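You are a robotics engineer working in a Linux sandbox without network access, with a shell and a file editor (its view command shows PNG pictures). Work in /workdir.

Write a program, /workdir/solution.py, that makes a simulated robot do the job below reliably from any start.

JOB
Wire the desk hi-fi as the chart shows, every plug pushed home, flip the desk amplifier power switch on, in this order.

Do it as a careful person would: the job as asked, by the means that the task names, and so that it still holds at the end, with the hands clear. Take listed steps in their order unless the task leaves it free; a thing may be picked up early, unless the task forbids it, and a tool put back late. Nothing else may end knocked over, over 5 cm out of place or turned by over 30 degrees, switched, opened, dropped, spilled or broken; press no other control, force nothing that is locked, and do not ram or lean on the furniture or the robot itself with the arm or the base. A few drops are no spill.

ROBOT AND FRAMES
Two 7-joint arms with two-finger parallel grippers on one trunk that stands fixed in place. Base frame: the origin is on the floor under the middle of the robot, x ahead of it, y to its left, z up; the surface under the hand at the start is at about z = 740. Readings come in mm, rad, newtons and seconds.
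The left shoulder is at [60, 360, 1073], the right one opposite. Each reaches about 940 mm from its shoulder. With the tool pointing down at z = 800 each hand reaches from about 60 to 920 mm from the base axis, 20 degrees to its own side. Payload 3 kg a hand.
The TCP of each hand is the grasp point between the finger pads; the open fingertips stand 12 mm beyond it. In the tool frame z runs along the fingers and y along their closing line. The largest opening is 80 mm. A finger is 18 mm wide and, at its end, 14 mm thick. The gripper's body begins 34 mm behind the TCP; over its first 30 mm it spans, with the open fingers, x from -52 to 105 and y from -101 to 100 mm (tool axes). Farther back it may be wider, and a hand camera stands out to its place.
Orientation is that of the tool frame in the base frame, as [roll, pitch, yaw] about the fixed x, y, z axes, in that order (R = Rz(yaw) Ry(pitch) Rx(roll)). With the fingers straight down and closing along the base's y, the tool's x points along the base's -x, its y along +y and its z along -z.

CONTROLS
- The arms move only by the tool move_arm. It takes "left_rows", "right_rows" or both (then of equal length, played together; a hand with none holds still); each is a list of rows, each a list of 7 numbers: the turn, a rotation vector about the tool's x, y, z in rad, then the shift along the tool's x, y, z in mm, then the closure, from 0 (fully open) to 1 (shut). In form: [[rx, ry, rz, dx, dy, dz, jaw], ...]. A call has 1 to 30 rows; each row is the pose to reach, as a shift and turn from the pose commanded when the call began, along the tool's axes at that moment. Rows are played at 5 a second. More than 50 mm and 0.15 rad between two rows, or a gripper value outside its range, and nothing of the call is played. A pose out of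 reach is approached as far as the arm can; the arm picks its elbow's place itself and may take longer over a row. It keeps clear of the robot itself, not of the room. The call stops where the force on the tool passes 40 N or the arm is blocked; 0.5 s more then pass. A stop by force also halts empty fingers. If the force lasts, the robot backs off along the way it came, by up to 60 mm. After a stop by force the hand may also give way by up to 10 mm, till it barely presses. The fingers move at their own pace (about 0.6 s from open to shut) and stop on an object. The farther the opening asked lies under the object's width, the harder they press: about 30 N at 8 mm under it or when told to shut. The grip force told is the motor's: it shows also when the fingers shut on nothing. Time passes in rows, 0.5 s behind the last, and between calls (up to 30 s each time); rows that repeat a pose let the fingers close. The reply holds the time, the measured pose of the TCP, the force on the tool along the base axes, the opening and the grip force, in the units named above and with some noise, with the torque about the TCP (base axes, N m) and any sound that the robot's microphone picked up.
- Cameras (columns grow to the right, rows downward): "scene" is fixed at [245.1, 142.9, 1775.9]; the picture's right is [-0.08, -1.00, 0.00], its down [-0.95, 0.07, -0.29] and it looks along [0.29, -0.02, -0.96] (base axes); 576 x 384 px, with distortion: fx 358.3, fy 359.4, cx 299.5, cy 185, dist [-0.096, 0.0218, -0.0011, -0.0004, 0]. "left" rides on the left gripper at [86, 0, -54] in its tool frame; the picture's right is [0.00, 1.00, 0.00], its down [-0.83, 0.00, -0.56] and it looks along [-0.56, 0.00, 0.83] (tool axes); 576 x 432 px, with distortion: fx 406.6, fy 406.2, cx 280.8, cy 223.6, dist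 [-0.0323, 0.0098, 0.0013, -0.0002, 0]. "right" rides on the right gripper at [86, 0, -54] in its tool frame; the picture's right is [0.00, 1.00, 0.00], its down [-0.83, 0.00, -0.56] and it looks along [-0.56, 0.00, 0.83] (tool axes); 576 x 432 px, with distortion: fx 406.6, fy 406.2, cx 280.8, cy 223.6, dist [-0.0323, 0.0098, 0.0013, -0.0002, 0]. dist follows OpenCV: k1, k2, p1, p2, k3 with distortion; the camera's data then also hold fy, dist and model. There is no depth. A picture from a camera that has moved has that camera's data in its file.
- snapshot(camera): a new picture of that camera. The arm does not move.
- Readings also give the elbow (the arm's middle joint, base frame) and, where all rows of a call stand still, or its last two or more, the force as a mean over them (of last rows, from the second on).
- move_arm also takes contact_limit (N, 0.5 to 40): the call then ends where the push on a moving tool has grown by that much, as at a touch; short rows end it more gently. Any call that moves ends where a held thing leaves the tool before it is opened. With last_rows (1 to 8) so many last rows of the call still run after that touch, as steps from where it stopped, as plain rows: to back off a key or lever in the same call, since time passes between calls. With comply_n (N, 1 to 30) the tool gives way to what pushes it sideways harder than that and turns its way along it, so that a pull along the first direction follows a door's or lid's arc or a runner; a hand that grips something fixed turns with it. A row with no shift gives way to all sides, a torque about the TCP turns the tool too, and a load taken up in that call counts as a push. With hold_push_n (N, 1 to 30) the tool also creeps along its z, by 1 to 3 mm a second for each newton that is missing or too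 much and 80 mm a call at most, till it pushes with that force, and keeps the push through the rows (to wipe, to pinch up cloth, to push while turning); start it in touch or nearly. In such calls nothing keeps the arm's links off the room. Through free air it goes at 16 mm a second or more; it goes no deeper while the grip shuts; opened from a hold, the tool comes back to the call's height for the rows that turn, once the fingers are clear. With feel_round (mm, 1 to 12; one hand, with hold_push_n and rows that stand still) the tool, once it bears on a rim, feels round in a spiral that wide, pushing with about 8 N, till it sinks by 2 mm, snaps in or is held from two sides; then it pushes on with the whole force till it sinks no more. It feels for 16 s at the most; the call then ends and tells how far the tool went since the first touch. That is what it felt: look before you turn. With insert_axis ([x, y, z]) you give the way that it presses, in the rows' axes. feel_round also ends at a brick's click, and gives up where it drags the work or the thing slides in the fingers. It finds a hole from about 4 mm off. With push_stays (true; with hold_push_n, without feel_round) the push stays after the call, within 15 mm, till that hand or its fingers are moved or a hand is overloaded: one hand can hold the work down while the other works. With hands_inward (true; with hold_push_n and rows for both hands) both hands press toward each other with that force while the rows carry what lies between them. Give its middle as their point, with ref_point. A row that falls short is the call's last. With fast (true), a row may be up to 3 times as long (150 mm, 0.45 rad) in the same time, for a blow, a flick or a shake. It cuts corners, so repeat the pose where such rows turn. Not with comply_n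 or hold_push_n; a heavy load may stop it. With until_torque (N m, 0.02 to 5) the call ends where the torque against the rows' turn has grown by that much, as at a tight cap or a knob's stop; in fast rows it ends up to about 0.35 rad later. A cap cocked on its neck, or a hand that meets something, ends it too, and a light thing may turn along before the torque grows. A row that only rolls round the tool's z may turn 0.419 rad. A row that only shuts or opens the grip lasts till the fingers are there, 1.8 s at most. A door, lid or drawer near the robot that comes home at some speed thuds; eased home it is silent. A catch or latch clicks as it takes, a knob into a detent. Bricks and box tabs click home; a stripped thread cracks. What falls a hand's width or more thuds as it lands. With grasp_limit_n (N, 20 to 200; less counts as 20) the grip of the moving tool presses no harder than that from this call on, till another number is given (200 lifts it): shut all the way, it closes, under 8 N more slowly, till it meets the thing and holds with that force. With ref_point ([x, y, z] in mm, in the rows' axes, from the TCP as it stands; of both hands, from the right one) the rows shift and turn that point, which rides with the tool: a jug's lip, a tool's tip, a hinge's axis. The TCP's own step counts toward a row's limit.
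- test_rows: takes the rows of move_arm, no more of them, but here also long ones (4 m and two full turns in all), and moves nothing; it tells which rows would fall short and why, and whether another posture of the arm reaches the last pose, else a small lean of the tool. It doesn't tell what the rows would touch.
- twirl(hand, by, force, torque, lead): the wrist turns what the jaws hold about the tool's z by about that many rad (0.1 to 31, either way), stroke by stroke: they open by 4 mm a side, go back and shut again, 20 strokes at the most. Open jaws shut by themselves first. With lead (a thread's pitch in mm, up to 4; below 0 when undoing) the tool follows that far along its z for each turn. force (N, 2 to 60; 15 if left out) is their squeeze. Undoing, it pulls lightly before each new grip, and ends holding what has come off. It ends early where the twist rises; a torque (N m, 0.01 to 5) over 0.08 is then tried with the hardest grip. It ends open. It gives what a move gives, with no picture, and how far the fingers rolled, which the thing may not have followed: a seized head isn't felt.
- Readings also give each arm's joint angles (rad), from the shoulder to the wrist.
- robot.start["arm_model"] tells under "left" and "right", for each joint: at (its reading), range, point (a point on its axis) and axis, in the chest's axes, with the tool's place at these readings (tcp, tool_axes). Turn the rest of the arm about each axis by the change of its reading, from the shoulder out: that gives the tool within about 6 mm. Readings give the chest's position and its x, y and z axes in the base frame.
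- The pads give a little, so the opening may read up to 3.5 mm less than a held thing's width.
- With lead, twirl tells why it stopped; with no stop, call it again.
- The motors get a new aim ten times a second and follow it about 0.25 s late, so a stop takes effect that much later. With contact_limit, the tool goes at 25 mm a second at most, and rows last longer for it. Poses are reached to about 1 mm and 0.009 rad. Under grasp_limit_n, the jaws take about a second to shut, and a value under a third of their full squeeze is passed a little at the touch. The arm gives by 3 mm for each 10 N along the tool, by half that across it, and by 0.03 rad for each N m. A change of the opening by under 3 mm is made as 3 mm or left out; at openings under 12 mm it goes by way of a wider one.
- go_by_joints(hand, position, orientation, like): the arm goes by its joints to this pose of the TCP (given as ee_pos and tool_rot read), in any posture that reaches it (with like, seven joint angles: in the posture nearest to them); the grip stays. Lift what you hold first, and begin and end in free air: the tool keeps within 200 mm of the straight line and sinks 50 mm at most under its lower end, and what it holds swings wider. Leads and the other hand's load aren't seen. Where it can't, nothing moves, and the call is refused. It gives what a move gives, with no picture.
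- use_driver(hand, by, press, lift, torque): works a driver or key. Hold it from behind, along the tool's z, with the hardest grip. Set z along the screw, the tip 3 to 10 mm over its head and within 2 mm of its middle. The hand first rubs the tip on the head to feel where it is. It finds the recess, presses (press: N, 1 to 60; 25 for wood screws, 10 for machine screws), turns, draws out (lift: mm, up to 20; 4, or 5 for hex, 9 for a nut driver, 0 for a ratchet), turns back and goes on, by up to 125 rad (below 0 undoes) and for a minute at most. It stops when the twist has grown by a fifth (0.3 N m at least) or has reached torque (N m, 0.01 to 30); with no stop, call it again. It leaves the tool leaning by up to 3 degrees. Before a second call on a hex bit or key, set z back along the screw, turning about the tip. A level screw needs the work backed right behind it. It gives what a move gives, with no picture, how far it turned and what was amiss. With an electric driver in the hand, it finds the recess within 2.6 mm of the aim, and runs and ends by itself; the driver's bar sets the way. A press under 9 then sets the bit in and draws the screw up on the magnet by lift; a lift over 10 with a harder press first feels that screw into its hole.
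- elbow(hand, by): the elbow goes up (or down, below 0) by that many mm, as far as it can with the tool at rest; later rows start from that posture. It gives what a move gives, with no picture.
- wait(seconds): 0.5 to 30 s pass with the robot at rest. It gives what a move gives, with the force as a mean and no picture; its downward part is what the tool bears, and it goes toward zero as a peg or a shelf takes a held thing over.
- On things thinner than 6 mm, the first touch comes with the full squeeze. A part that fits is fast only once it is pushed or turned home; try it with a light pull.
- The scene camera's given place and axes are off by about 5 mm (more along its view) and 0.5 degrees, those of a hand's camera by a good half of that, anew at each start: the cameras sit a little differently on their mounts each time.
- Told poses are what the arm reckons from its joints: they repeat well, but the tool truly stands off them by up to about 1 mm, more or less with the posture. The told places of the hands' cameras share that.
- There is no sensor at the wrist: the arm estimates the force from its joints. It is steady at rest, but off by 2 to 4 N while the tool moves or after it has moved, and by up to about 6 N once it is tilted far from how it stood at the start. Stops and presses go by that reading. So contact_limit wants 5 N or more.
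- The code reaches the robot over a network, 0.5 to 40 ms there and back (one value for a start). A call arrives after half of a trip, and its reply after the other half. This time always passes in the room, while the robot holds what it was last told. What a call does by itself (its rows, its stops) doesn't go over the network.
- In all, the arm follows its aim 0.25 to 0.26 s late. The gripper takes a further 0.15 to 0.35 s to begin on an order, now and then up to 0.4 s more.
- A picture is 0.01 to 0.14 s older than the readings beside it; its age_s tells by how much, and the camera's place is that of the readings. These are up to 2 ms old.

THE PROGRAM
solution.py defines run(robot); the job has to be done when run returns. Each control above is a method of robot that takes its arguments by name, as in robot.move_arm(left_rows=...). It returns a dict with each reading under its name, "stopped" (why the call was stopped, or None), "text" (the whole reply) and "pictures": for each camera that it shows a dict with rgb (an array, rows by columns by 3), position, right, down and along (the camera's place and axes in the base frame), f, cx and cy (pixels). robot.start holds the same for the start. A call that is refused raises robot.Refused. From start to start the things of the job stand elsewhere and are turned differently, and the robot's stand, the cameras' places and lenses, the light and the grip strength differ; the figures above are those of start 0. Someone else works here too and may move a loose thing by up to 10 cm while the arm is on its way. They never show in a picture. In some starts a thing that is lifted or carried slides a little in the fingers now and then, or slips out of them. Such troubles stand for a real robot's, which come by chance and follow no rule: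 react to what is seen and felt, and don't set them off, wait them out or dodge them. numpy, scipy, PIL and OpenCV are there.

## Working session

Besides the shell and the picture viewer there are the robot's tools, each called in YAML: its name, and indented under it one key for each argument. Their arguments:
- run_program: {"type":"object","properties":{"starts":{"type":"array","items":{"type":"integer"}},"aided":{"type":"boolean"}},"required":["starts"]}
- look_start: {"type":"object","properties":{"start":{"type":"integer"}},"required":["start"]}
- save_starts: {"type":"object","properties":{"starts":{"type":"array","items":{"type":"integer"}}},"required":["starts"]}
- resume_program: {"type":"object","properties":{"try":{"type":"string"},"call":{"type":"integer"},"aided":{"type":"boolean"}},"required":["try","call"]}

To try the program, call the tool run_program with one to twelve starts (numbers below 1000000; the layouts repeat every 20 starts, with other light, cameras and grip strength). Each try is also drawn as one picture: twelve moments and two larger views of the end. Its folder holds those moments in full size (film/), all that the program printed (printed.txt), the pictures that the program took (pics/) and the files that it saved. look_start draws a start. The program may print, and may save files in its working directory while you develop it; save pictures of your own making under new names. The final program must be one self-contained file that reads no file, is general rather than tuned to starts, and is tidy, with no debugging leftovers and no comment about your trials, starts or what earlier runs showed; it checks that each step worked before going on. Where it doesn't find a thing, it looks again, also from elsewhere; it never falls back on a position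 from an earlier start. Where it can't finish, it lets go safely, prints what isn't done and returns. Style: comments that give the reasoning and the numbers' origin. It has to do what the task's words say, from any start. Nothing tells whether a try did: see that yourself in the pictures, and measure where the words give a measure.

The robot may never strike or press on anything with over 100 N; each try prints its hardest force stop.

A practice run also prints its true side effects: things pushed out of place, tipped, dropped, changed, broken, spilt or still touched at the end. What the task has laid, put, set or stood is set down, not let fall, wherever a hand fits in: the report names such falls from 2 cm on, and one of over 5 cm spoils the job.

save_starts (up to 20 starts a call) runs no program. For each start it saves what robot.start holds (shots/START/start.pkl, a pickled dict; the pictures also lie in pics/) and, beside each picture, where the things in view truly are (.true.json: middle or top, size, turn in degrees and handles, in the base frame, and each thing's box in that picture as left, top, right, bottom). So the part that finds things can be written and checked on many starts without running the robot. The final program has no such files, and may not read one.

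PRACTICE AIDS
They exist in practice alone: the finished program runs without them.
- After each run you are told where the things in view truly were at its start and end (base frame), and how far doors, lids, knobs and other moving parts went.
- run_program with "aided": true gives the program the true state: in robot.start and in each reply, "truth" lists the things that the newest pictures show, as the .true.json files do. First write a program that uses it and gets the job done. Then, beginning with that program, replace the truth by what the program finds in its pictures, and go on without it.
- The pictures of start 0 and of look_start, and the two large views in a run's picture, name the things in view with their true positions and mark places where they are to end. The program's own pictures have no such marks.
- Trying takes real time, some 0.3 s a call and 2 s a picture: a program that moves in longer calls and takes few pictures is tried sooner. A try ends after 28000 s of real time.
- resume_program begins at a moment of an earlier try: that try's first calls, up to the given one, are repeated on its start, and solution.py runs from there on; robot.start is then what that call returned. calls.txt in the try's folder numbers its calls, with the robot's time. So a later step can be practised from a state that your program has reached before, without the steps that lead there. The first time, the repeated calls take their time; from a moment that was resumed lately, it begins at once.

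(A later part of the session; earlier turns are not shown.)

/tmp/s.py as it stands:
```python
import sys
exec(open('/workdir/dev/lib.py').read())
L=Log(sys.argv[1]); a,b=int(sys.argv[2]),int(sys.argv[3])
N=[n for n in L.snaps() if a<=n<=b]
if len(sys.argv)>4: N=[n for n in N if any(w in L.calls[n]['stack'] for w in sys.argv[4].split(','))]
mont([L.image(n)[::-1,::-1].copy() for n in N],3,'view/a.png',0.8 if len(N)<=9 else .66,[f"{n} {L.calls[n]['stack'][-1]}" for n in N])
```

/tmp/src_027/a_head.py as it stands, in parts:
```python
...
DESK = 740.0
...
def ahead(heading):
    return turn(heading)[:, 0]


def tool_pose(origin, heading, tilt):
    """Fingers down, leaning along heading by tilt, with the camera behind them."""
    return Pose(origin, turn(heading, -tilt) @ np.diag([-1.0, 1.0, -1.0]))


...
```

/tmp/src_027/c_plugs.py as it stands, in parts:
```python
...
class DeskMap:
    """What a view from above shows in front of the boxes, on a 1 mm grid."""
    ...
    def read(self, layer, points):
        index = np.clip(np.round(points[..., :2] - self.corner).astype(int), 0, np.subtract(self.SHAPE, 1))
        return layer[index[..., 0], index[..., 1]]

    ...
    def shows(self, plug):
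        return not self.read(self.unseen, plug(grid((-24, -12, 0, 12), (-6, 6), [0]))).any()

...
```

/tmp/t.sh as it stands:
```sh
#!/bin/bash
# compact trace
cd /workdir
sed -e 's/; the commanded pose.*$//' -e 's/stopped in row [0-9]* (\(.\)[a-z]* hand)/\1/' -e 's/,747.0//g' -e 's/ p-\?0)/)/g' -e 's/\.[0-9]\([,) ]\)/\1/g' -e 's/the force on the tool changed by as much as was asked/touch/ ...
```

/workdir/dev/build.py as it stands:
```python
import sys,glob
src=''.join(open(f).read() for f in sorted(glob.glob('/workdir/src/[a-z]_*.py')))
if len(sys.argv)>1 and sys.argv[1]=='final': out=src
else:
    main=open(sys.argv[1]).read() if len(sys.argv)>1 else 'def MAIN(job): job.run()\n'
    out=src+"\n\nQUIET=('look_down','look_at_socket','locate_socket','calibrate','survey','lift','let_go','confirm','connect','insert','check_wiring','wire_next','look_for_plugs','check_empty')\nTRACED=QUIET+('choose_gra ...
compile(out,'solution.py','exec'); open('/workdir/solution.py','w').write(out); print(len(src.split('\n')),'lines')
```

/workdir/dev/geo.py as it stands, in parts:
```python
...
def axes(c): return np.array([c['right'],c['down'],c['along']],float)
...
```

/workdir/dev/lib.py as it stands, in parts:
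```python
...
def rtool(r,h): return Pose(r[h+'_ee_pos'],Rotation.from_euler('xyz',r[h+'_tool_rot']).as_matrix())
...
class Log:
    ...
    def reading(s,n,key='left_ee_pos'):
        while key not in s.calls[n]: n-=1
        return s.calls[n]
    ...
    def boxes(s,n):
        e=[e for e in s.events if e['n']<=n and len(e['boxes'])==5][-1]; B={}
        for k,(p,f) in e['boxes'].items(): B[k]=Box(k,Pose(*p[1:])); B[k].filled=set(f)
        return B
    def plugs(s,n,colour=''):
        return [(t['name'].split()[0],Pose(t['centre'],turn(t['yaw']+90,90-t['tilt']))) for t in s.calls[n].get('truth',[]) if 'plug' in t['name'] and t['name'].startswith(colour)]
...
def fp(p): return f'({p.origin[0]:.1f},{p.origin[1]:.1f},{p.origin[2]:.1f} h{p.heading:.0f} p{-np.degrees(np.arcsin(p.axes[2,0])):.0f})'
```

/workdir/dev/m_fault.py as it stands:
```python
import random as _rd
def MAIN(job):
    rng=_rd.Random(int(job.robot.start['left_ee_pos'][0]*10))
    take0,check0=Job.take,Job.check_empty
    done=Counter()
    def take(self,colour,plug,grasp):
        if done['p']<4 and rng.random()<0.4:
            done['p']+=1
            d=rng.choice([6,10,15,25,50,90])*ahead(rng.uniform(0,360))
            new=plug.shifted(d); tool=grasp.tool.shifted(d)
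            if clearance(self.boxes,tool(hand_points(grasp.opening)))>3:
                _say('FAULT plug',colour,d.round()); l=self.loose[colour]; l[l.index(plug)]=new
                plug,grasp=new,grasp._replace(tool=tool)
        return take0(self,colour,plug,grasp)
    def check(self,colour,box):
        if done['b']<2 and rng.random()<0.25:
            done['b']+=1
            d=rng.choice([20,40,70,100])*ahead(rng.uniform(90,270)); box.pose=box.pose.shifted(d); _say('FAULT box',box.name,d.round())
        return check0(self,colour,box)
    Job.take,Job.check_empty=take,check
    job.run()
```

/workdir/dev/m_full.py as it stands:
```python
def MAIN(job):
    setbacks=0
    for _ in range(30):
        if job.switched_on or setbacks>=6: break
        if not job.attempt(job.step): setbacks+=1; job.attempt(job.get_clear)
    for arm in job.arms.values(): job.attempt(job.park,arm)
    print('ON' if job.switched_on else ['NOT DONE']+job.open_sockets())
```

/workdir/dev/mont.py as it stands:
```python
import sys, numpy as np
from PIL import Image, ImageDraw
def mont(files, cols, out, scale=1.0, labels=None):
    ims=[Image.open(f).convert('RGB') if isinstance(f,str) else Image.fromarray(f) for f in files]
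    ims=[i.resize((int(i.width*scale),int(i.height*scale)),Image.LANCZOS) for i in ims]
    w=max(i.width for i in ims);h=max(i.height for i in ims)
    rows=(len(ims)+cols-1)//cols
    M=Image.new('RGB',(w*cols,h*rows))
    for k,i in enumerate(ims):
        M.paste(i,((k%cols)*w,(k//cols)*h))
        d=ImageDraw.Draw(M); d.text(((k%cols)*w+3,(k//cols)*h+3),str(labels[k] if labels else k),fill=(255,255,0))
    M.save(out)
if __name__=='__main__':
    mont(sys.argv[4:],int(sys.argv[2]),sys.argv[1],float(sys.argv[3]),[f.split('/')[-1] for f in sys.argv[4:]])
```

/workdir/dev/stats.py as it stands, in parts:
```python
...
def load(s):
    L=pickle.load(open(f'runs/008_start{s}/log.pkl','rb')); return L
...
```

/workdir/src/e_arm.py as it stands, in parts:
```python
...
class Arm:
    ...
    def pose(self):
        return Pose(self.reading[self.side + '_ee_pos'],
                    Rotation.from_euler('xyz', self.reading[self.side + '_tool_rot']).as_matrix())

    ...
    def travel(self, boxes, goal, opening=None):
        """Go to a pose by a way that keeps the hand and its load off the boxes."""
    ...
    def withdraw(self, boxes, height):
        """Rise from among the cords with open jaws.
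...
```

```bash
cd /workdir
/tmp/t.sh 028_start41 | cut -c1-1500
```

```text
#23 CG white P(445,284 h-28) converter -> G(c24 (h-48 p22) o33 F) | push [0 2 4 8 10 13 8 4] True | 
#63 CG red P(499,160 h16) converter -> G(c0 (h16 p22) o30 F) | push [1 4 8 12 13 12 15 16 10 10 13 18 23 21 5] True | 
#105 CG blue P(442,-11 h-11) amplifier -> G(c0 (h-11 p27) o48 F) | push [-1 3 6 10 11 10 1] True | 
#140 CG white P(461,123 h-57) amplifier -> G(c65 (h-57 p5) o30 loose cov) | 
#144 CG orange P(528,342 h24) converter -> G(c1 (h24 p22) o30 F) | FAULT plug orange [7. 7. 0.] | push [1 6 8 6 11 14 17 15 3] True | 
#179 CG orange P(478,415 h51) player -> G(c0 (h51 p22) o30 F) | FAULT box player [-39.  -9.   0.] | #180 check_empty orange player !! the orange socket of the player did not show empty | 
#198 CG white P(461,123 h-56) amplifier -> G(c64 (h-56 p5) o30 loose cov) | 
#203 CG green P(458,-209 h11) right speaker -> G(c36 (h11 p21) o48 F) | FAULT plug green [13. -8.  0.] | #206 take !! the green plug does not show where it was | #210 ['get_clear'] r: the arm was blocked | #211 ['wire_next'] r: the arm was blocked (forearm on something outside) | #212 ['wire_next'] r: the arm was blocked (forearm on something outside) | #213 ['wire_next'] r: the arm was blocked | #214 ['wire_next'] r: the arm was blocked | #215 ['wire_next'] r: the arm was blocked | #216 ['wire_next'] r: the arm was blocked | 
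#220 CG white P(461,123 h-56) amplifier -> G(c65 (h-56 p5) o30 loose cov) | 
#225 CG green P(436,-92 h11) amplifier -> G(c0 (h11 p27) o48 F) | FAULT plug green [-0. 90.  0.] | #228 take !! the green plug does not show where it was | 
#236 CG white P(461,123 h-56) amplifier -> G(c64 (h-56 p5) o30 loose cov) | 
#240 CG orange P(478,415 h51) player -> G(c0 (h51 p22) o30 F) | push [0 5 7 11 14 16 20 16 2] True | 
#280 CG white P(461,123 h-56) amplifier -> G(c64 (h-56 p5) o30 loose cov) | 
#285 CG green P(459,-210 h9) right speaker -> G(c36 (h9 p21) o48 F) | push [-2 4 5 5 7 8 12 2] False | push [0 3 8 13 16 17 17 3] True | #316 press_home green right speaker P(568,-215,775 h4) 0 -> True | 
#337 CG white P(461,123 h-56) amplifier -> G(c64 (h-56 p5) o30 loose cov) | 
#342 CG green P(442,-87 h41) amplifier -> G(c0 (h41 p27) o48 F) | push [1 4 7 10 10 10 3] True | 
#377 CG white P(461,124 h-56) amplifier -> G(c64 (h-56 p5) o30 loose cov) | 
#381 CG blue P(469,551 h6) left speaker -> G(c26 (h6 p24) o48 F) | push [0 4 7 11 13 12 4] False | push [0 3 8 15 16 18 4] True | #411 press_home blue left speaker P(571,552,775 h4 p-2) 0 -> True | 
#429 CG white P(461,123 h-56) amplifier -> G(c64 (h-56 p5) o30 loose cov) | 
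#430 CG red P(526,77 h-23) amplifier -> G(c3 (h-23 p22) o30 F) | push [1 5 8 12 12 12 2] True | 
#467 CG white P(461,123 h-56) amplifier -> None | 
#467 CG white P(461,123 h-56) amplifier -> None | #474 set_down P(448,182,754 h-31 p5) -> None | #467 drag . white P(461,123 h-56) amplifier -> True | 
#486 CG white P(499,149 h-31) amplifier -> G(c4 (h-31 p22) o30 F) | push [-1 4 8 12 13 14 2] True | #536 lamp_is_lit  -> False | #546 ['push'] None ['heard: click'] | push [0 -1 0 2 6 3 1 1] True | #548 lamp_is_lit  -> True | #536 flip_switch  -> None | 
```

```bash
cd /workdir; /tmp/t.sh 028_start47 | cut -c1-330 | head -60
```

```text
#26 CG orange P(489,185 h8) player -> G(c63 (h8 p5) o30 loose) | 
#36 CG white P(569,95 h-11) amplifier -> G(c0 (h-11 p22) o30 F) | FAULT box amplifier [-17.  11.   0.] | FAULT plug white [32. 84.  0.] | #39 take !! the white plug does not show where it was | 
#47 CG orange P(488,185 h8) player -> G(c63 (h8 p5) o30 loose) | 
#53 CG white P(569,95 h-11) amplifier -> G(c0 (h-11 p22) o30 F) | push [10 12 2] True | 
#87 CG orange P(513,37 h-0) converter -> G(c87 (h45 p5) o52 loose) | 
#88 CG orange P(516,57 h-49) player -> G(c78 (h-59 p5) o33 loose) | 
#93 CG green P(506,-327 h-2) right speaker -> G(c26 (h-2 p24) o48 F) | push [-1 3 6 9 11 15 17 19 13 5] True | 
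#131 CG orange P(513,37 h-0) converter -> G(c87 (h45 p5) o52 loose) | 
#132 CG orange P(517,57 h-49) player -> G(c78 (h-59 p5) o33 loose) | 
#136 CG blue P(506,407 h6) left speaker -> G(c26 (h6 p24) o48 F) | FAULT box left speaker [ -4. -40.   0.] | #137 check_empty blue left speaker !! the blue socket of the left speaker did not show empty | 
#155 CG orange P(512,37 h-0) converter -> G(c86 (h45 p5) o52 loose) | 
#156 CG orange P(517,57 h-49) player -> G(c78 (h-59 p5) o33 loose) | 
#161 CG red P(567,-100 h-2) amplifier -> G(c3 (h-2 p22) o30 F) | FAULT plug red [ 7. -7.  0.] | #164 take !! the red plug does not show where it was | 
#172 CG orange P(512,37 h-0) converter -> G(c86 (h45 p5) o52 loose) | 
#173 CG orange P(517,58 h-46) player -> G(c79 (h-66 p5) o36 loose) | 
#178 CG green P(521,-210 h29) amplifier -> G(c2 (h29 p27) o48 F) | #190 ['take'] r: the held thing left the tool | push [2 7 8 6 8 12 15 19 17 19 3] True | 
#220 CG orange P(512,38 h-0) converter -> G(c86 (h45 p5) o52 loose) | 
#221 CG orange P(516,58 h-49) player -> G(c78 (h-69 p5) o36 loose) | 
#226 CG blue P(563,-154 h6) amplifier -> G(c2 (h6 p27) o48 F) | push [-1 0 4 6 5 6 9 13 16 16 17 3] True | 
#269 CG orange P(512,38 h-0) converter -> G(c87 (h45 p5) o52 loose) | 
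#270 CG orange P(517,57 h-49) player -> G(c79 (h-69 p5) o36 loose) | 
#275 CG red P(568,-100 h-2) amplifier -> G(c0 (h-2 p22) o30 F) | push [-1 5 8 11 16 19 17 2] True | 
#310 CG orange P(512,38 h-0) converter -> G(c87 (h45 p5) o52 loose) | 
#311 CG orange P(516,57 h-49) player -> G(c78 (h-59 p5) o33 loose) | 
#312 CG orange P(512,38 h-0) converter -> G(c87 (h45 p5) o52 loose) | #330 set_down P(569,71,758 h2 p5) -> None | 
#351 CG blue P(506,407 h6) left speaker -> G(c26 (h6 p24) o48 F) | push [0 3 2 8 7 9 12 11 17 17 18 1] True | #396 recover_plugs  -> None | #422 recover_plugs  -> None | #448 recover_plugs  -> None | #474 recover_plugs  -> None | #500 recover_plugs  -> None | #526 recover_plugs  -> None | #552 recover_plugs  -> None | #579 recov
```

```bash
cd /workdir; cat > /tmp/j.py <<'EOF'
import sys
exec(open('/workdir/dev/lib.py').read())
L=Log(sys.argv[1]); a,b=int(sys.argv[2]),int(sys.argv[3]); h=sys.argv[4]
for e in L.calls[a:b+1]:
    if h+'_ee_pos' in e:
        t=rtool(e,h); tilt=np.degrees(np.arcsin(t.axes[:2,2]@ahead(t.heading)[:2]))
        print(e['n'],e['call'][:4],e['stack'][-1:],np.round(t.origin),'h%.0f t%.0f'%(t.heading,tilt),'F',np.round(e[h+'_ft_force']),'q',np.round(e[h+'_joint angles'],2),'E',np.round(e[h+'_elbow']),(e.get('stopped') or '')[10:90])
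EOF
python3 /tmp/j.py 028_start41 180 222 right; python3 /tmp/j.py 028_start41 208 212 left;  python3 /tmp/s.py 028_start47 346 422
```

```text
181 move ['look_at_socket'] [ 402. -390. 1080.] h0 t0 F [-0.  1. -1.] q [ 0.46 -0.75 -0.48  2.65 -0.35  1.2   0.22] E [ -67. -466. 1354.] 
183 move ['look_at_socket'] [ 402. -390. 1080.] h0 t0 F [-1.  2. -0.] q [ 0.46 -0.75 -0.48  2.65 -0.35  1.2   0.22] E [ -67. -466. 1354.] 
185 move ['look_at_socket'] [ 402. -390. 1080.] h0 t0 F [-0.  2. -0.] q [ 0.46 -0.75 -0.48  2.65 -0.35  1.2   0.22] E [ -67. -466. 1354.] 
187 move ['look_at_socket'] [ 402. -390. 1080.] h0 t0 F [-1.  2.  0.] q [ 0.46 -0.75 -0.48  2.65 -0.35  1.2   0.22] E [ -67. -466. 1354.] 
189 move ['survey'] [ 410. -199. 1080.] h0 t5 F [0. 1. 0.] q [ 0.66 -0.57 -0.2   2.61 -0.18  1.02  0.57] E [ -11. -435. 1383.] 
191 move ['survey'] [ 410. -200. 1080.] h0 t5 F [-1.  2. -0.] q [ 0.66 -0.57 -0.2   2.61 -0.18  1.02  0.57] E [ -11. -435. 1383.] 
192 move ['survey'] [ 410. -200. 1080.] h0 t5 F [-1.  1.  0.] q [ 0.66 -0.57 -0.2   2.61 -0.18  1.02  0.57] E [ -11. -435. 1383.] 
194 move ['get_clear'] [ 410. -199. 1080.] h0 t5 F [-1.  1.  0.] q [ 0.66 -0.57 -0.2   2.61 -0.18  1.02  0.57] E [ -11. -435. 1383.] 
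195 move ['wire_next'] [ 400. -391. 1079.] h0 t0 F [ 0.  3. -0.] q [ 0.44 -0.75 -0.48  2.66 -0.34  1.19  0.21] E [ -69. -464. 1354.] 
197 move ['look_down'] [ 400. -391. 1079.] h0 t0 F [-0.  2.  0.] q [ 0.44 -0.75 -0.48  2.66 -0.34  1.19  0.21] E [ -69. -464. 1354.] 
200 move ['wire_next'] [ 400. -391. 1079.] h0 t0 F [-0.  2. -0.] q [ 0.44 -0.75 -0.48  2.66 -0.34  1.19  0.21] E [ -69. -464. 1354.] 
202 move ['look_down'] [ 494. -208.  969.] h-0 t-28 F [-1.  1.  0.] q [ 0.72  0.16 -0.45  2.12  0.19  1.36  0.18] E [ 176. -306. 1374.] 
205 move ['look_at_socket'] [ 520. -215.  837.] h-0 t8 F [-0.  2. -0.] q [ 0.78  0.27 -0.41  2.54  0.24  0.23  0.16] E [ 195. -274. 1358.] 
207 move ['take'] [ 454. -221.  808.] h11 t21 F [2. 1. 0.] q [ 0.49  0.29 -0.06  2.82  0.22 -0.32  0.02] E [ 213. -285. 1352.] 
209 move ['get_clear'] [ 449. -222.  930.] h11 t21 F [0. 1. 0.] q [ 1.35 -0.45 -1.19  2.78 -1.22  0.41  1.04] E [ 110. -483. 1371.] 
210 move ['get_clear'] [ 433. -274.  976.] h8 t15 F [-0.  1. -0.] q [ 1.14 -0.78 -1.03  2.81 -1.03  0.78  0.81] E [  46. -563. 1328.]  row 7 (right hand): the arm was blocked; the commanded pose is now the measured
211 move ['wire_next'] [ 430. -274.  978.] h8 t14 F [ 0.  0. -0.] q [ 1.09 -0.74 -0.97  2.82 -0.97  0.76  0.77] E [  37. -552. 1337.]  row 2 (right hand): the arm was blocked (forearm on something outside); the com
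212 move ['wire_next'] [ 425. -288.  990.] h7 t13 F [-0.  2.  0.] q [ 1.05 -0.81 -0.94  2.82 -0.92  0.85  0.72] E [  21. -563. 1326.]  row 3 (right hand): the arm was blocked (forearm on something outside); the com
213 move ['wire_next'] [ 424. -291.  992.] h7 t12 F [-1. -0.  0.] q [ 1.   -0.78 -0.9   2.82 -0.87  0.83  0.68] E [  15. -550. 1335.]  row 2 (right hand): the arm was blocked; the commanded pose is now the measured
214 move ['wire_next'] [ 418. -314. 1013.] h6 t9 F [-1.  2.  0.] q [ 0.95 -0.85 -0.86  2.79 -0.8   0.97  0.61] E [  -7. -561. 1322.]  row 3 (right hand): the arm was blocked; the commanded pose is now the measured
215 move ['wire_next'] [ 417. -318. 1016.] h6 t9 F [-1.  2.  0.] q [ 0.9  -0.83 -0.81  2.79 -0.75  0.96  0.58] E [ -14. -550. 1328.]  row 2 (right hand): the arm was blocked; the commanded pose is now the measured
216 move ['wire_next'] [ 406. -365. 1058.] h2 t4 F [-1.  3.  0.] q [ 0.78 -0.89 -0.73  2.7  -0.61  1.18  0.46] E [ -48. -545. 1320.]  row 4 (right hand): the arm was blocked; the commanded pose is now the measured
217 move ['wire_next'] [ 400. -390. 1080.] h0 t0 F [-0.  3.  0.] q [ 0.76 -0.9  -0.72  2.63 -0.56  1.31  0.42] E [ -54. -542. 1319.] 
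219 move ['look_down'] [ 400. -390. 1080.] h0 t0 F [-0.  3.  0.] q [ 0.75 -0.9  -0.72  2.63 -0.56  1.31  0.42] E [ -54. -542. 1319.] 
222 move ['wire_next'] [ 400. -389. 1080.] h0 t0 F [-0.  2.  1.] q [ 0.75 -0.9  -0.72  2.63 -0.56  1.31  0.42] E [ -54. -542. 1319.] 
209 move ['get_clear'] [ 401.  390. 1080.] h-0 t-0 F [-1.  2.  1.] q [ 0.02 -0.66 -0.1   2.66 -0.07  1.14 -0.03] E [ -69.  371. 1373.] 
210 move ['get_clear'] [ 401.  390. 1079.] h-0 t-0 F [-2.  2. -1.] q [ 0.02 -0.66 -0.1   2.66 -0.07  1.14 -0.03] E [ -69.  371. 1373.]  row 7 (right hand): the arm was blocked; the commanded pose is now the measured
211 move ['wire_next'] [ 401.  390. 1079.] h-0 t-0 F [-2.  2. -1.] q [ 0.02 -0.66 -0.1   2.66 -0.07  1.14 -0.03] E [ -69.  371. 1373.]  row 2 (right hand): the arm was blocked (forearm on something outside); the com
212 move ['wire_next'] [ 402.  390. 1079.] h-0 t-0 F [-2.  2.  0.] q [ 0.02 -0.66 -0.1   2.66 -0.07  1.14 -0.03] E [ -69.  371. 1373.]  row 3 (right hand): the arm was blocked (forearm on something outside); the com
```

View /workdir/view/a.png

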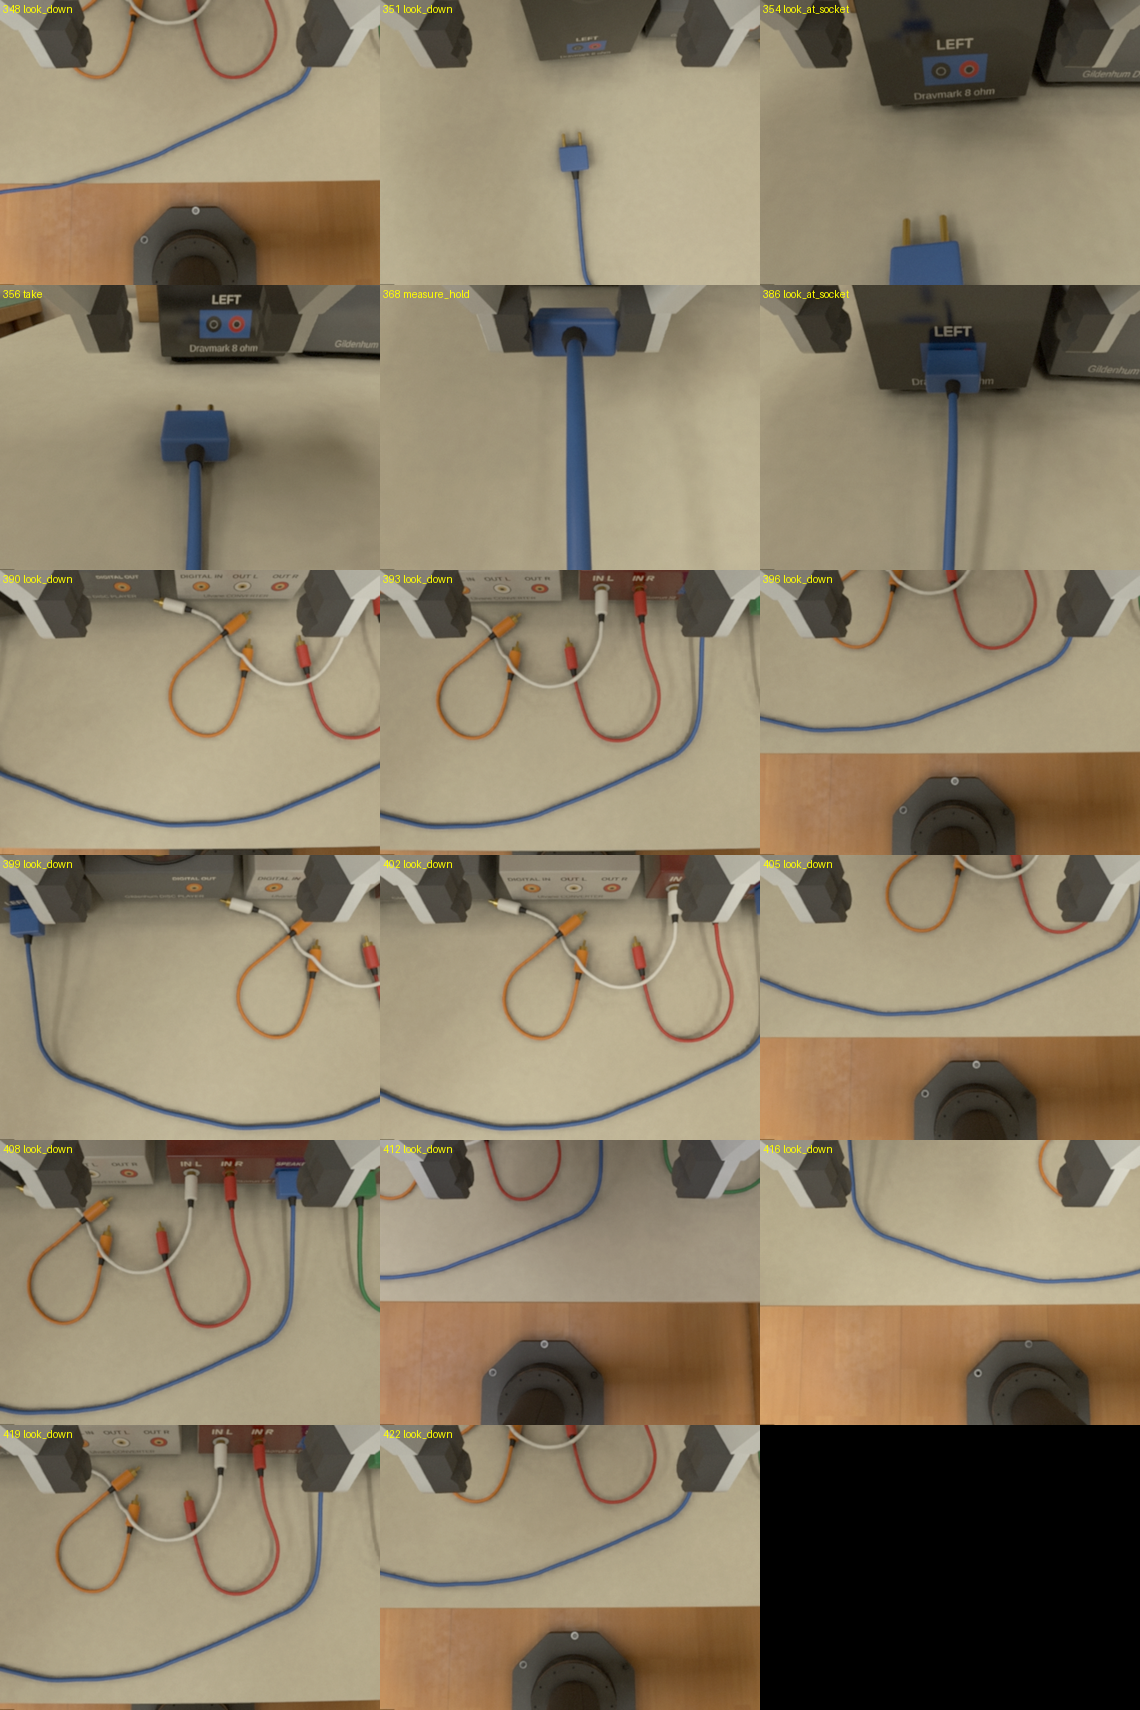

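```bash
cd /workdir; cat > /tmp/x.py <<'EOF'
exec(open('/workdir/dev/lib.py').read())
L=Log('028_start47')
for e in L.events:
    if 330<e['n']<450 and e['event'] in('look_down','choose_grasp','drag','wire_next','recover_plugs'):
        print(e['n'],e['event'],e['side'][0],np.round(e['args'][0]) if e['event']=='look_down' else '',{c:[tuple(np.round(p[1][:2]).astype(int).tolist()) for p in l] for c,l in e['loose'].items() if l})
for k,b in L.boxes(400).items(): print(k,fp(b.pose),b.filled)
print([(c,fp(p)) for c,p in L.plugs(390)])
EOF
python3 /tmp/x.py; cat > /tmp/e.py <<'EOF'
import sys,os
exec(open('/workdir/dev/lib.py').read())
for r in sorted(sum([glob.glob('runs/'+a) for a in sys.argv[1:]],[])):
    if not os.path.exists(r+'/log.pkl'): continue
    L=Log(r[5:]); B=L.boxes(30); s=''
    for h,sg in(('left',1),('right',-1)):
        C=[e for e in L.calls if h+'_elbow' in e]; e=max(C,key=lambda e:e[h+'_elbow'][1]*sg)
        s+=f" | {h[0]} {e[h+'_elbow'][1]:.0f} spk {B[h+' speaker'].pose.origin[1]:.0f} #{e['n']} {e['stack'][-1:]} q1max {max(abs(c[h+'_joint angles'][0]) for c in C):.1f} q3max {max(abs(c[h+'_joint angles'][2]) for c in C):.1f}"
    print(r[5:],s,'BLOCKED' if any('block' in (e.get('stopped') or '') for e in L.calls) else '')
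EOF
python3 /tmp/e.py '02[178]_*'
```

```text
338 wire_next l  {'orange': [(517, 58)], 'white': [(562, 145)], 'red': [(579, 0)], 'blue': [(506, 407)]}
342 look_down l [494. 131. 776.] {'orange': [(618, 80), (574, 69)], 'red': [(579, 1)], 'blue': [(506, 407)]}
345 look_down l [496.  -3. 776.] {'orange': [(617, 80), (574, 68)], 'red': [(579, 0)], 'blue': [(506, 407)]}
348 look_down l [386.  -3. 776.] {'blue': [(506, 407)]}
351 look_down l [506. 407. 747.] {'blue': [(506, 408)]}
352 choose_grasp l  {'blue': [(506, 408)]}
386 wire_next l  {}
390 look_down l [494. 131. 776.] {'orange': [(618, 80), (574, 68)], 'red': [(579, 1)]}
393 look_down l [496.  -3. 776.] {'orange': [(617, 80), (574, 68)], 'red': [(579, 0)]}
396 look_down l [386.  -3. 776.] {}
399 look_down l [514. 211. 776.] {'orange': [(574, 69)]}
402 look_down l [516.  77. 776.] {'orange': [(618, 80), (574, 68)], 'red': [(579, 1)]}
405 look_down l [386.  77. 776.] {}
408 look_down l [515. -38. 776.] {'orange': [(618, 80), (574, 68)], 'red': [(579, 0)]}
412 look_down r [ 366. -113.  776.] {'orange': [(618, 80), (574, 68)]}
416 look_down l [366. 267. 776.] {'orange': [(618, 80), (574, 68)]}
416 recover_plugs l  {'orange': [(618, 80), (574, 68)]}
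416 wire_next l  {'orange': [(618, 80), (574, 68)]}
419 look_down l [496.  -3. 776.] {'orange': [(617, 81), (574, 69)], 'red': [(578, 1)]}
422 look_down l [386.  -3. 776.] {}
425 look_down l [514. 211. 776.] {'orange': [(575, 69)]}
428 look_down l [516.  77. 776.] {'orange': [(618, 80), (574, 69)], 'red': [(579, 1)]}
431 look_down l [386.  77. 776.] {}
434 look_down l [515. -38. 776.] {'orange': [(618, 80), (574, 68)], 'red': [(579, 0)]}
438 look_down r [ 366. -113.  776.] {'orange': [(618, 80), (574, 68)]}
442 look_down l [366. 267. 776.] {'orange': [(618, 80), (574, 68)]}
442 recover_plugs l  {'orange': [(618, 80), (574, 68)]}
442 wire_next l  {'orange': [(618, 80), (574, 68)]}
445 look_down l [496.  -3. 776.] {'orange': [(618, 80), (574, 68)], 'red': [(579, 0)]}
448 look_down l [386.  -3. 776.] {}
amplifier (648.3,-140.3,776.3 h2 p-0) {'white', 'red', 'blue', 'green'}
converter (646.0,80.0,776.3 h2 p-0) set()
player (644.0,246.0,776.3 h-0 p-0) set()
left speaker (624.5,394.1,776.3 h5 p-0) {'blue'}
right speaker (633.9,-363.9,776.3 h-3 p-0) {'green'}
[('orange', '(618.0,79.0,747.0 h-49 p1)'), ('orange', '(575.0,68.0,747.0 h-10 p0)'), ('white', '(642.0,156.0,747.0 h73 p1)'), ('white', '(633.0,-35.0,776.0 h-1 p0)'), ('red', '(580.0,0.0,747.0 h9 p-0)'), ('red', '(632.0,-78.0,776.0 h2 p-0)'), ('blue', '(638.0,-145.0,776.0 h-0 p-0)'), ('green', '(637.0,-220.0,776.0 h-0 p-0)'), ('green', '(622.0,-363.0,776.0 h-4 p0)')]
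021_start16  | l 528 spk 538 #374 ['check_wiring'] q1max 1.2 q3max 0.9 | r -395 spk -212 #359 ['check_wiring'] q1max 1.3 q3max 0.9 
021_start20  | l 685 spk 498 #524 ['take'] q1max 2.4 q3max 2.5 | r -507 spk -268 #465 ['take'] q1max 2.3 q3max 2.5 
021_start21  | l 625 spk 550 #310 ['take'] q1max 1.6 q3max 1.2 | r -472 spk -214 #464 [] q1max 1.6 q3max 0.8 
021_start23  | l 482 spk 352 #388 ['check_wiring'] q1max 1.1 q3max 0.7 | r -485 spk -412 #352 ['take'] q1max 1.3 q3max 1.0 
021_start25  | l 534 spk 502 #305 ['take'] q1max 1.1 q3max 0.9 | r -418 spk -264 #400 ['check_wiring'] q1max 1.5 q3max 0.9 
021_start27  | l 501 spk 388 #525 ['look_at_socket'] q1max 1.4 q3max 0.9 | r -562 spk -360 #261 ['get_clear'] q1max 2.3 q3max 2.4 
021_start28  | l 557 spk 353 #369 ['check_wiring'] q1max 1.5 q3max 1.0 | r -436 spk -394 #360 ['check_wiring'] q1max 0.9 q3max 0.5 
021_start33  | l 432 spk 447 #393 ['check_wiring'] q1max 0.8 q3max 0.4 | r -380 spk -308 #178 ['wire_next'] q1max 0.8 q3max 0.4 
021_start34  | l 458 spk 496 #44 ['feel_in'] q1max 0.8 q3max 0.7 | r -417 spk -270 #362 ['check_wiring'] q1max 1.1 q3max 0.6 
021_start35  | l 523 spk 488 #37 ['take'] q1max 1.4 q3max 1.0 | r -480 spk -244 #402 ['check_wiring'] q1max 1.8 q3max 1.0 
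021_start36  | l 549 spk 562 #358 ['take'] q1max 1.2 q3max 0.9 | r -455 spk -220 #174 ['wire_next'] q1max 1.4 q3max 0.9 
021_start38  | l 475 spk 490 #331 ['take'] q1max 0.9 q3max 0.4 | r -542 spk -262 #327 ['take'] q1max 1.6 q3max 0.9 
027_start20  | l 549 spk 498 #633 ['get_clear'] q1max 2.8 q3max 2.4 | r -460 spk -268 #519 ['look_at_socket'] q1max 1.4 q3max 0.7 
027_start22  | l 536 spk 498 #432 ['check_wiring'] q1max 1.3 q3max 0.8 | r -403 spk -268 #201 ['wire_next'] q1max 1.2 q3max 0.7 
027_start24  | l 635 spk 398 #399 ['check_wiring'] q1max 2.7 q3max 2.5 | r -479 spk -346 #124 ['wire_next'] q1max 2.3 q3max 2.5 
027_start26  | l 572 spk 446 #377 ['check_wiring'] q1max 1.4 q3max 0.9 | r -552 spk -288 #372 ['look_at_socket'] q1max 1.8 q3max 1.0 
027_start29  | l 463 spk 495 #31 ['take'] q1max 0.9 q3max 0.6 | r -406 spk -266 #152 ['lift'] q1max 0.9 q3max 0.5 
027_start30  | l 630 spk 386 #467 ['check_wiring'] q1max 2.7 q3max 2.5 | r -582 spk -354 #454 ['check_wiring'] q1max 1.8 q3max 1.1 
027_start31  | l 556 spk 496 #276 ['take'] q1max 1.0 q3max 0.8 | r -459 spk -240 #391 ['check_wiring'] q1max 1.3 q3max 0.8 
027_start32  | l 511 spk 406 #378 ['check_wiring'] q1max 1.1 q3max 0.7 | r -458 spk -344 #366 ['check_wiring'] q1max 1.4 q3max 0.9 
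027_start36  | l 537 spk 544 #405 ['look_at_socket'] q1max 1.3 q3max 0.9 | r -435 spk -220 #383 ['check_wiring'] q1max 1.4 q3max 0.9 
027_start37  | l 563 spk 453 #317 ['wire_next'] q1max 1.2 q3max 0.8 | r -589 spk -306 #455 ['get_clear'] q1max 1.4 q3max 1.0 
027_start39  | l 531 spk 400 #442 ['check_wiring'] q1max 1.0 q3max 0.7 | r -405 spk -354 #86 ['wire_next'] q1max 1.0 q3max 0.6 
027_start56  | l 547 spk 558 #398 ['flip_switch'] q1max 1.2 q3max 0.9 | r -401 spk -214 #372 ['check_wiring'] q1max 1.3 q3max 0.9 
028_start40  | l 572 spk 500 #492 ['check_wiring'] q1max 2.6 q3max 2.4 | r -437 spk -272 #450 ['look_down'] q1max 2.4 q3max 2.5 
028_start41  | l 583 spk 554 #529 ['check_wiring'] q1max 1.6 q3max 1.0 | r -563 spk -214 #210 ['get_clear'] q1max 2.3 q3max 2.5 BLOCKED
028_start43  | l 517 spk 352 #201 ['take'] q1max 2.2 q3max 2.4 | r -517 spk -414 #140 ['get_clear'] q1max 2.8 q3max 2.6 
028_start44  | l 474 spk 400 #437 ['check_wiring'] q1max 2.3 q3max 2.5 | r -671 spk -346 #424 ['check_wiring'] q1max 2.7 q3max 2.4 
028_start45  | l 556 spk 500 #46 ['take'] q1max 2.4 q3max 2.4 | r -409 spk -260 #392 ['let_go'] q1max 2.9 q3max 2.5 
028_start47  | l 586 spk 392 #1216 ['look_down'] q1max 1.7 q3max 1.1 | r -478 spk -360 #128 ['wire_next'] q1max 2.3 q3max 2.5 
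028_start48  | l 486 spk 356 #419 ['check_wiring'] q1max 2.3 q3max 2.5 | r -476 spk -394 #166 ['get_clear'] q1max 1.0 q3max 0.7 
028_start57  | l 453 spk 492 #207 ['wire_next'] q1max 2.3 q3max 2.5 | r -423 spk -302 #274 ['look_down'] q1max 2.3 q3max 2.5 
```

View /workdir/runs/028_start41/film.png

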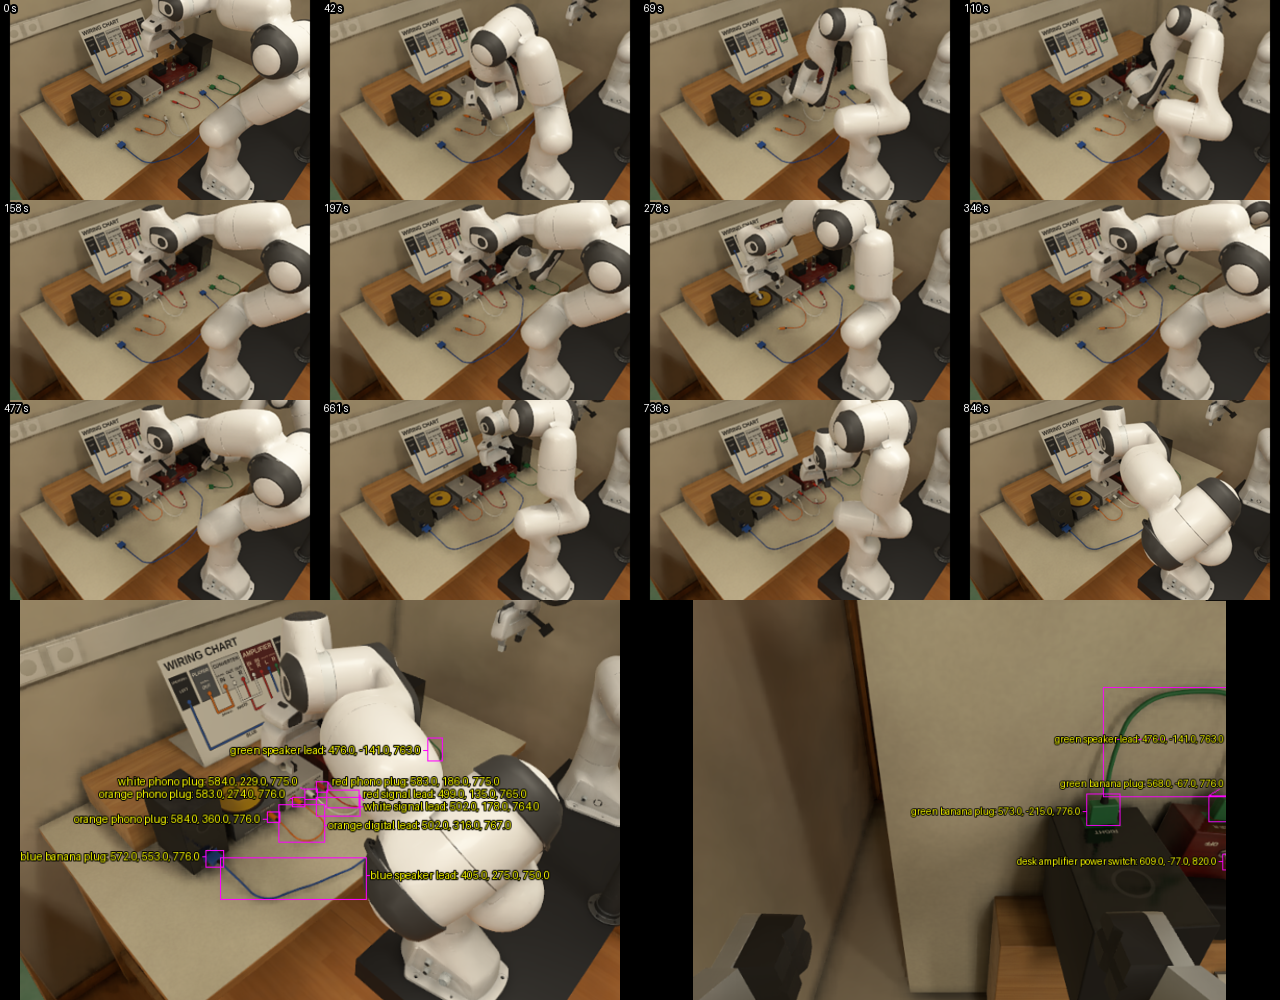

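```bash
cd /workdir
python3 /tmp/j.py 028_start44 385 445 right | awk '{k=$4$5$6$7; if (k!=p) print; p=k}' | sed -E 's/ F \[[^]]*\]//' | cut -c1-150; echo; python3 /tmp/j.py 027_start30 425 470 left | awk '{k=$4$5$6$7; if (k!=p) print; p=k}' | sed -E 's/ F \[[^]]*\]//' | cut -c1-150; python3 - <<'EOF'
import pickle
s=pickle.load(open('/workdir/shots/0/start.pkl','rb'))
for j in s['arm_model']['right'].get('joints',s['arm_model']['right']) : print(j)
EOF
```

```text
387 move ['look_down'] [ 533. -147.  930.] h1 t8 q [ 2.12 -1.22 -1.53  2.3  -1.42  1.33  1.27] E [ 285. -568. 1186.] 
388 move ['look_down'] [ 518. -276.  970.] h-0 t-28 q [ 2.02 -1.26 -1.49  2.   -0.87  1.82  0.92] E [ 263. -594. 1176.] 
391 move ['look_at_socket'] [ 538. -221.  836.] h0 t8 q [ 1.98 -1.32 -1.73  2.36 -1.63  1.23  1.21] E [ 258. -611. 1140.] 
393 move ['take'] [ 485. -273.  808.] h-10 t27 q [ 1.74 -1.24 -1.84  2.67 -2.17  1.13  1.64] E [ 190. -648. 1154.] 
395 move ['take'] [ 486. -273.  808.] h-10 t27 q [ 1.74 -1.24 -1.84  2.67 -2.17  1.13  1.64] E [ 190. -648. 1154.] 
396 move ['take'] [ 484. -275.  773.] h-10 t27 q [ 1.8  -1.26 -1.94  2.63 -2.27  1.12  1.68] E [ 205. -645. 1140.] 
397 move ['take'] [ 485. -275.  756.] h-10 t27 q [ 1.82 -1.28 -1.99  2.61 -2.31  1.1   1.68] E [ 209. -645. 1130.] 
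404 move ['lift'] [ 485. -274.  807.] h-10 t27 q [ 1.74 -1.24 -1.84  2.67 -2.16  1.13  1.62] E [ 189. -648. 1155.] 
405 move ['measure_hold'] [ 488. -221.  821.] h-1 t-12 q [ 2.01 -1.34 -1.74  2.31 -1.31  1.38  1.13] E [ 267. -606. 1133.] 
407 move ['feel_in'] [ 536. -221.  785.] h-1 t26 q [ 1.98 -1.3  -1.91  2.46 -2.16  1.08  1.51] E [ 256. -615. 1130.] 
408 move ['feel_in'] [ 549. -220.  785.] h-1 t26 q [ 2.   -1.31 -1.9   2.42 -2.15  1.07  1.49] E [ 262. -611. 1128.] 
409 move ['feel_in'] [ 563. -220.  786.] h-1 t26 q [ 2.02 -1.32 -1.9   2.38 -2.13  1.06  1.47] E [ 267. -607. 1125.]  row 18 (right hand): the force o
411 move ['push'] [ 566. -220.  786.] h-1 t26 q [ 2.03 -1.32 -1.9   2.37 -2.12  1.06  1.46] E [ 268. -607. 1125.] 
412 move ['push'] [ 567. -220.  786.] h-1 t26 q [ 2.03 -1.32 -1.9   2.36 -2.12  1.06  1.46] E [ 268. -606. 1125.] 
413 move ['push'] [ 568. -220.  786.] h-1 t26 q [ 2.03 -1.32 -1.9   2.36 -2.12  1.06  1.46] E [ 269. -606. 1124.] 
414 move ['push'] [ 569. -220.  786.] h-1 t26 q [ 2.03 -1.32 -1.9   2.36 -2.11  1.06  1.46] E [ 269. -606. 1124.] 
416 move ['push'] [ 570. -220.  786.] h-1 t25 q [ 2.03 -1.32 -1.9   2.35 -2.1   1.06  1.45] E [ 270. -605. 1124.] 
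417 move ['push'] [ 573. -221.  786.] h-1 t26 q [ 2.04 -1.33 -1.9   2.34 -2.11  1.06  1.44] E [ 270. -605. 1123.] 
419 move ['let_go'] [ 573. -221.  787.] h-1 t26 q [ 2.04 -1.32 -1.9   2.35 -2.12  1.06  1.45] E [ 270. -605. 1124.] 
420 move ['let_go'] [ 569. -221.  817.] h-1 t26 q [ 2.   -1.29 -1.83  2.39 -2.05  1.08  1.43] E [ 261. -609. 1141.] 
421 move ['look_at_socket'] [ 536. -220.  837.] h-1 t8 q [ 1.98 -1.27 -1.74  2.37 -1.61  1.19  1.23] E [ 258. -608. 1152.] 
423 move ['check_wiring'] [ 532. -220.  930.] h-1 t8 q [ 1.91 -1.22 -1.5   2.39 -1.41  1.31  1.18] E [ 235. -612. 1186.] 
424 move ['check_wiring'] [ 400. -390. 1080.] h0 t0 q [ 1.26 -1.42 -0.95  2.57 -0.96  1.75  0.79] E [  31. -671. 1169.] 
425 go_b ['check_wiring'] [ 401. -390. 1080.] h0 t-0 q [-0.56 -0.72  0.42  2.66  0.3   1.18 -0.35] E [ -52. -252. 1360.] 
426 move ['look_at_socket'] [ 400. -390. 1080.] h0 t-0 q [-0.55 -0.72  0.41  2.66  0.29  1.18 -0.35] E [ -53. -251. 1360.] 
438 move ['look_at_socket'] [541. -35. 836.] h-1 t8 q [-0.13  0.59  0.72  2.12 -0.86  0.6   1.23] E [ 293. -337. 1301.] 
440 move ['look_at_socket'] [533. -76. 836.] h-1 t8 q [-0.24  0.53  0.74  2.23 -0.88  0.54  1.2 ] E [ 279. -356. 1315.] 
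442 move ['look_at_socket'] [ 535. -144.  836.] h-1 t8 q [-0.38  0.45  0.73  2.35 -0.85  0.45  1.07] E [ 259. -379. 1331.] 
444 move ['look_at_socket'] [ 534. -220.  836.] h-1 t8 q [-0.55  0.39  0.74  2.44 -0.84  0.38  0.94] E [ 239. -404. 1343.] 

426 move ['look_at_socket'] [ 400.  389. 1080.] h0 t0 q [ 0.82 -0.95 -0.77  2.63 -0.62  1.35  0.47] E [ -49.  562. 1306.] 
430 move ['take'] [ 400.  390. 1080.] h0 t0 q [ 0.82 -0.95 -0.77  2.63 -0.62  1.35  0.47] E [ -49.  562. 1306.] 
439 move ['feel_in'] [ 400.  389. 1080.] h0 t0 q [ 0.82 -0.95 -0.77  2.63 -0.62  1.35  0.47] E [ -49.  562. 1306.] 
440 move ['feel_in'] [ 400.  390. 1080.] h0 t0 q [ 0.82 -0.95 -0.77  2.63 -0.62  1.35  0.47] E [ -49.  562. 1306.] 
441 move ['feel_in'] [ 400.  389. 1080.] h0 t0 q [ 0.82 -0.95 -0.77  2.63 -0.62  1.35  0.47] E [ -49.  562. 1306.]  row 11 (right hand): the force on 
442 move ['feel_in'] [ 400.  390. 1080.] h0 t0 q [ 0.82 -0.95 -0.77  2.63 -0.62  1.35  0.47] E [ -49.  561. 1306.]  row 10 (right hand): it sank and b
443 move ['push'] [ 399.  390. 1080.] h0 t0 q [ 0.82 -0.95 -0.77  2.63 -0.62  1.35  0.47] E [ -49.  561. 1306.] 
448 move ['push'] [ 400.  390. 1080.] h0 t0 q [ 0.82 -0.95 -0.77  2.63 -0.62  1.35  0.47] E [ -49.  561. 1306.] 
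451 move ['look_at_socket'] [ 400.  389. 1080.] h0 t0 q [ 0.82 -0.95 -0.77  2.63 -0.62  1.35  0.47] E [ -49.  561. 1306.] 
453 move ['check_wiring'] [ 400.  390. 1080.] h0 t0 q [ 0.82 -0.95 -0.77  2.63 -0.62  1.35  0.47] E [ -49.  561. 1306.] 
456 move ['look_at_socket'] [586. 388. 836.] h4 t8 q [ 2.1  -0.56 -2.24  2.32 -0.97  0.5   0.7 ] E [ 223.  511. 1313.] 
458 move ['look_at_socket'] [589. 210. 836.] h1 t8 q [ 2.47 -0.62 -2.24  2.23 -1.    0.59  0.99] E [ 276.  449. 1301.] 
460 move ['look_at_socket'] [588. 126. 836.] h-1 t8 q [ 2.62 -0.72 -2.2   2.12 -1.07  0.69  1.12] E [ 305.  425. 1279.] 
462 move ['look_at_socket'] [587.  82. 836.] h-1 t8 q [ 2.68 -0.8  -2.16  2.05 -1.12  0.77  1.2 ] E [ 322.  413. 1261.] 
464 move ['look_at_socket'] [585.  38. 837.] h-1 t8 q [ 2.74 -0.9  -2.1   1.96 -1.18  0.87  1.27] E [ 339.  402. 1237.] 
466 move ['check_wiring'] [581.  39. 930.] h-1 t8 q [ 2.61 -0.78 -1.91  1.99 -1.02  0.98  1.18] E [ 307.  415. 1280.] 
467 move ['check_wiring'] [ 402.  392. 1078.] h-0 t0 q [ 1.07 -1.18 -0.91  2.59 -0.82  1.53  0.64] E [ -13.  630. 1241.] 
468 go_b ['check_wiring'] [ 400.  390. 1079.] h0 t-0 q [-0.09 -0.66  0.    2.67 -0.    1.14 -0.08] E [ -69.  349. 1373.] 
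469 move ['look_at_socket'] [ 400.  390. 1080.] h0 t-0 q [-0.08 -0.66 -0.    2.67  0.    1.14 -0.09] E [ -69.  349. 1373.] 
at
range
point
axis
slides
tcp
tool_axes
```

```bash
cd /workdir; cat > /tmp/m_el.py <<'EOF'
def MAIN(job):
    arm=job.arms['right']; r=job.robot
    def show(tag):
        print(tag,round(arm.reading['time'],1),np.round(arm.pose.origin,1),np.round(arm.reading['right_tool_rot'],3),'q',np.round(arm.joints,2),'E',np.round(arm.reading['right_elbow']),np.round(arm.force),arm.reading.get('stopped'))
    def up(by=300):
        arm.reading=r.elbow(hand='right',by=by); show('elbow'); print('   ',[l for l in arm.reading['text'].split('\n') if 'elbow' in l and not l.startswith(('left_','right_'))])
    show('start'); up(); up()
    for k in range(2):
        arm.travel(job.boxes,tool_pose([538,-221,836],0,8),80); show('socket')
        arm.travel(job.boxes,tool_pose([485,-273,808],-10,27),48); show('hover'); up()
        arm.travel(job.boxes,tool_pose([488,-221,821],0,-12),48); show('hold'); up()
        arm.travel(job.boxes,tool_pose([454,-221,808],11,21),48); show('hover')
        arm.withdraw(job.boxes,DESK+190); show('withdraw'); up()
        arm.travel(job.boxes,tool_pose([400,-390,1080],0,0),80); show('park'); up()
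EOF
python3 dev/resume.py 028_start44 388 /tmp/m_el.py
```

```text
1756 lines
```

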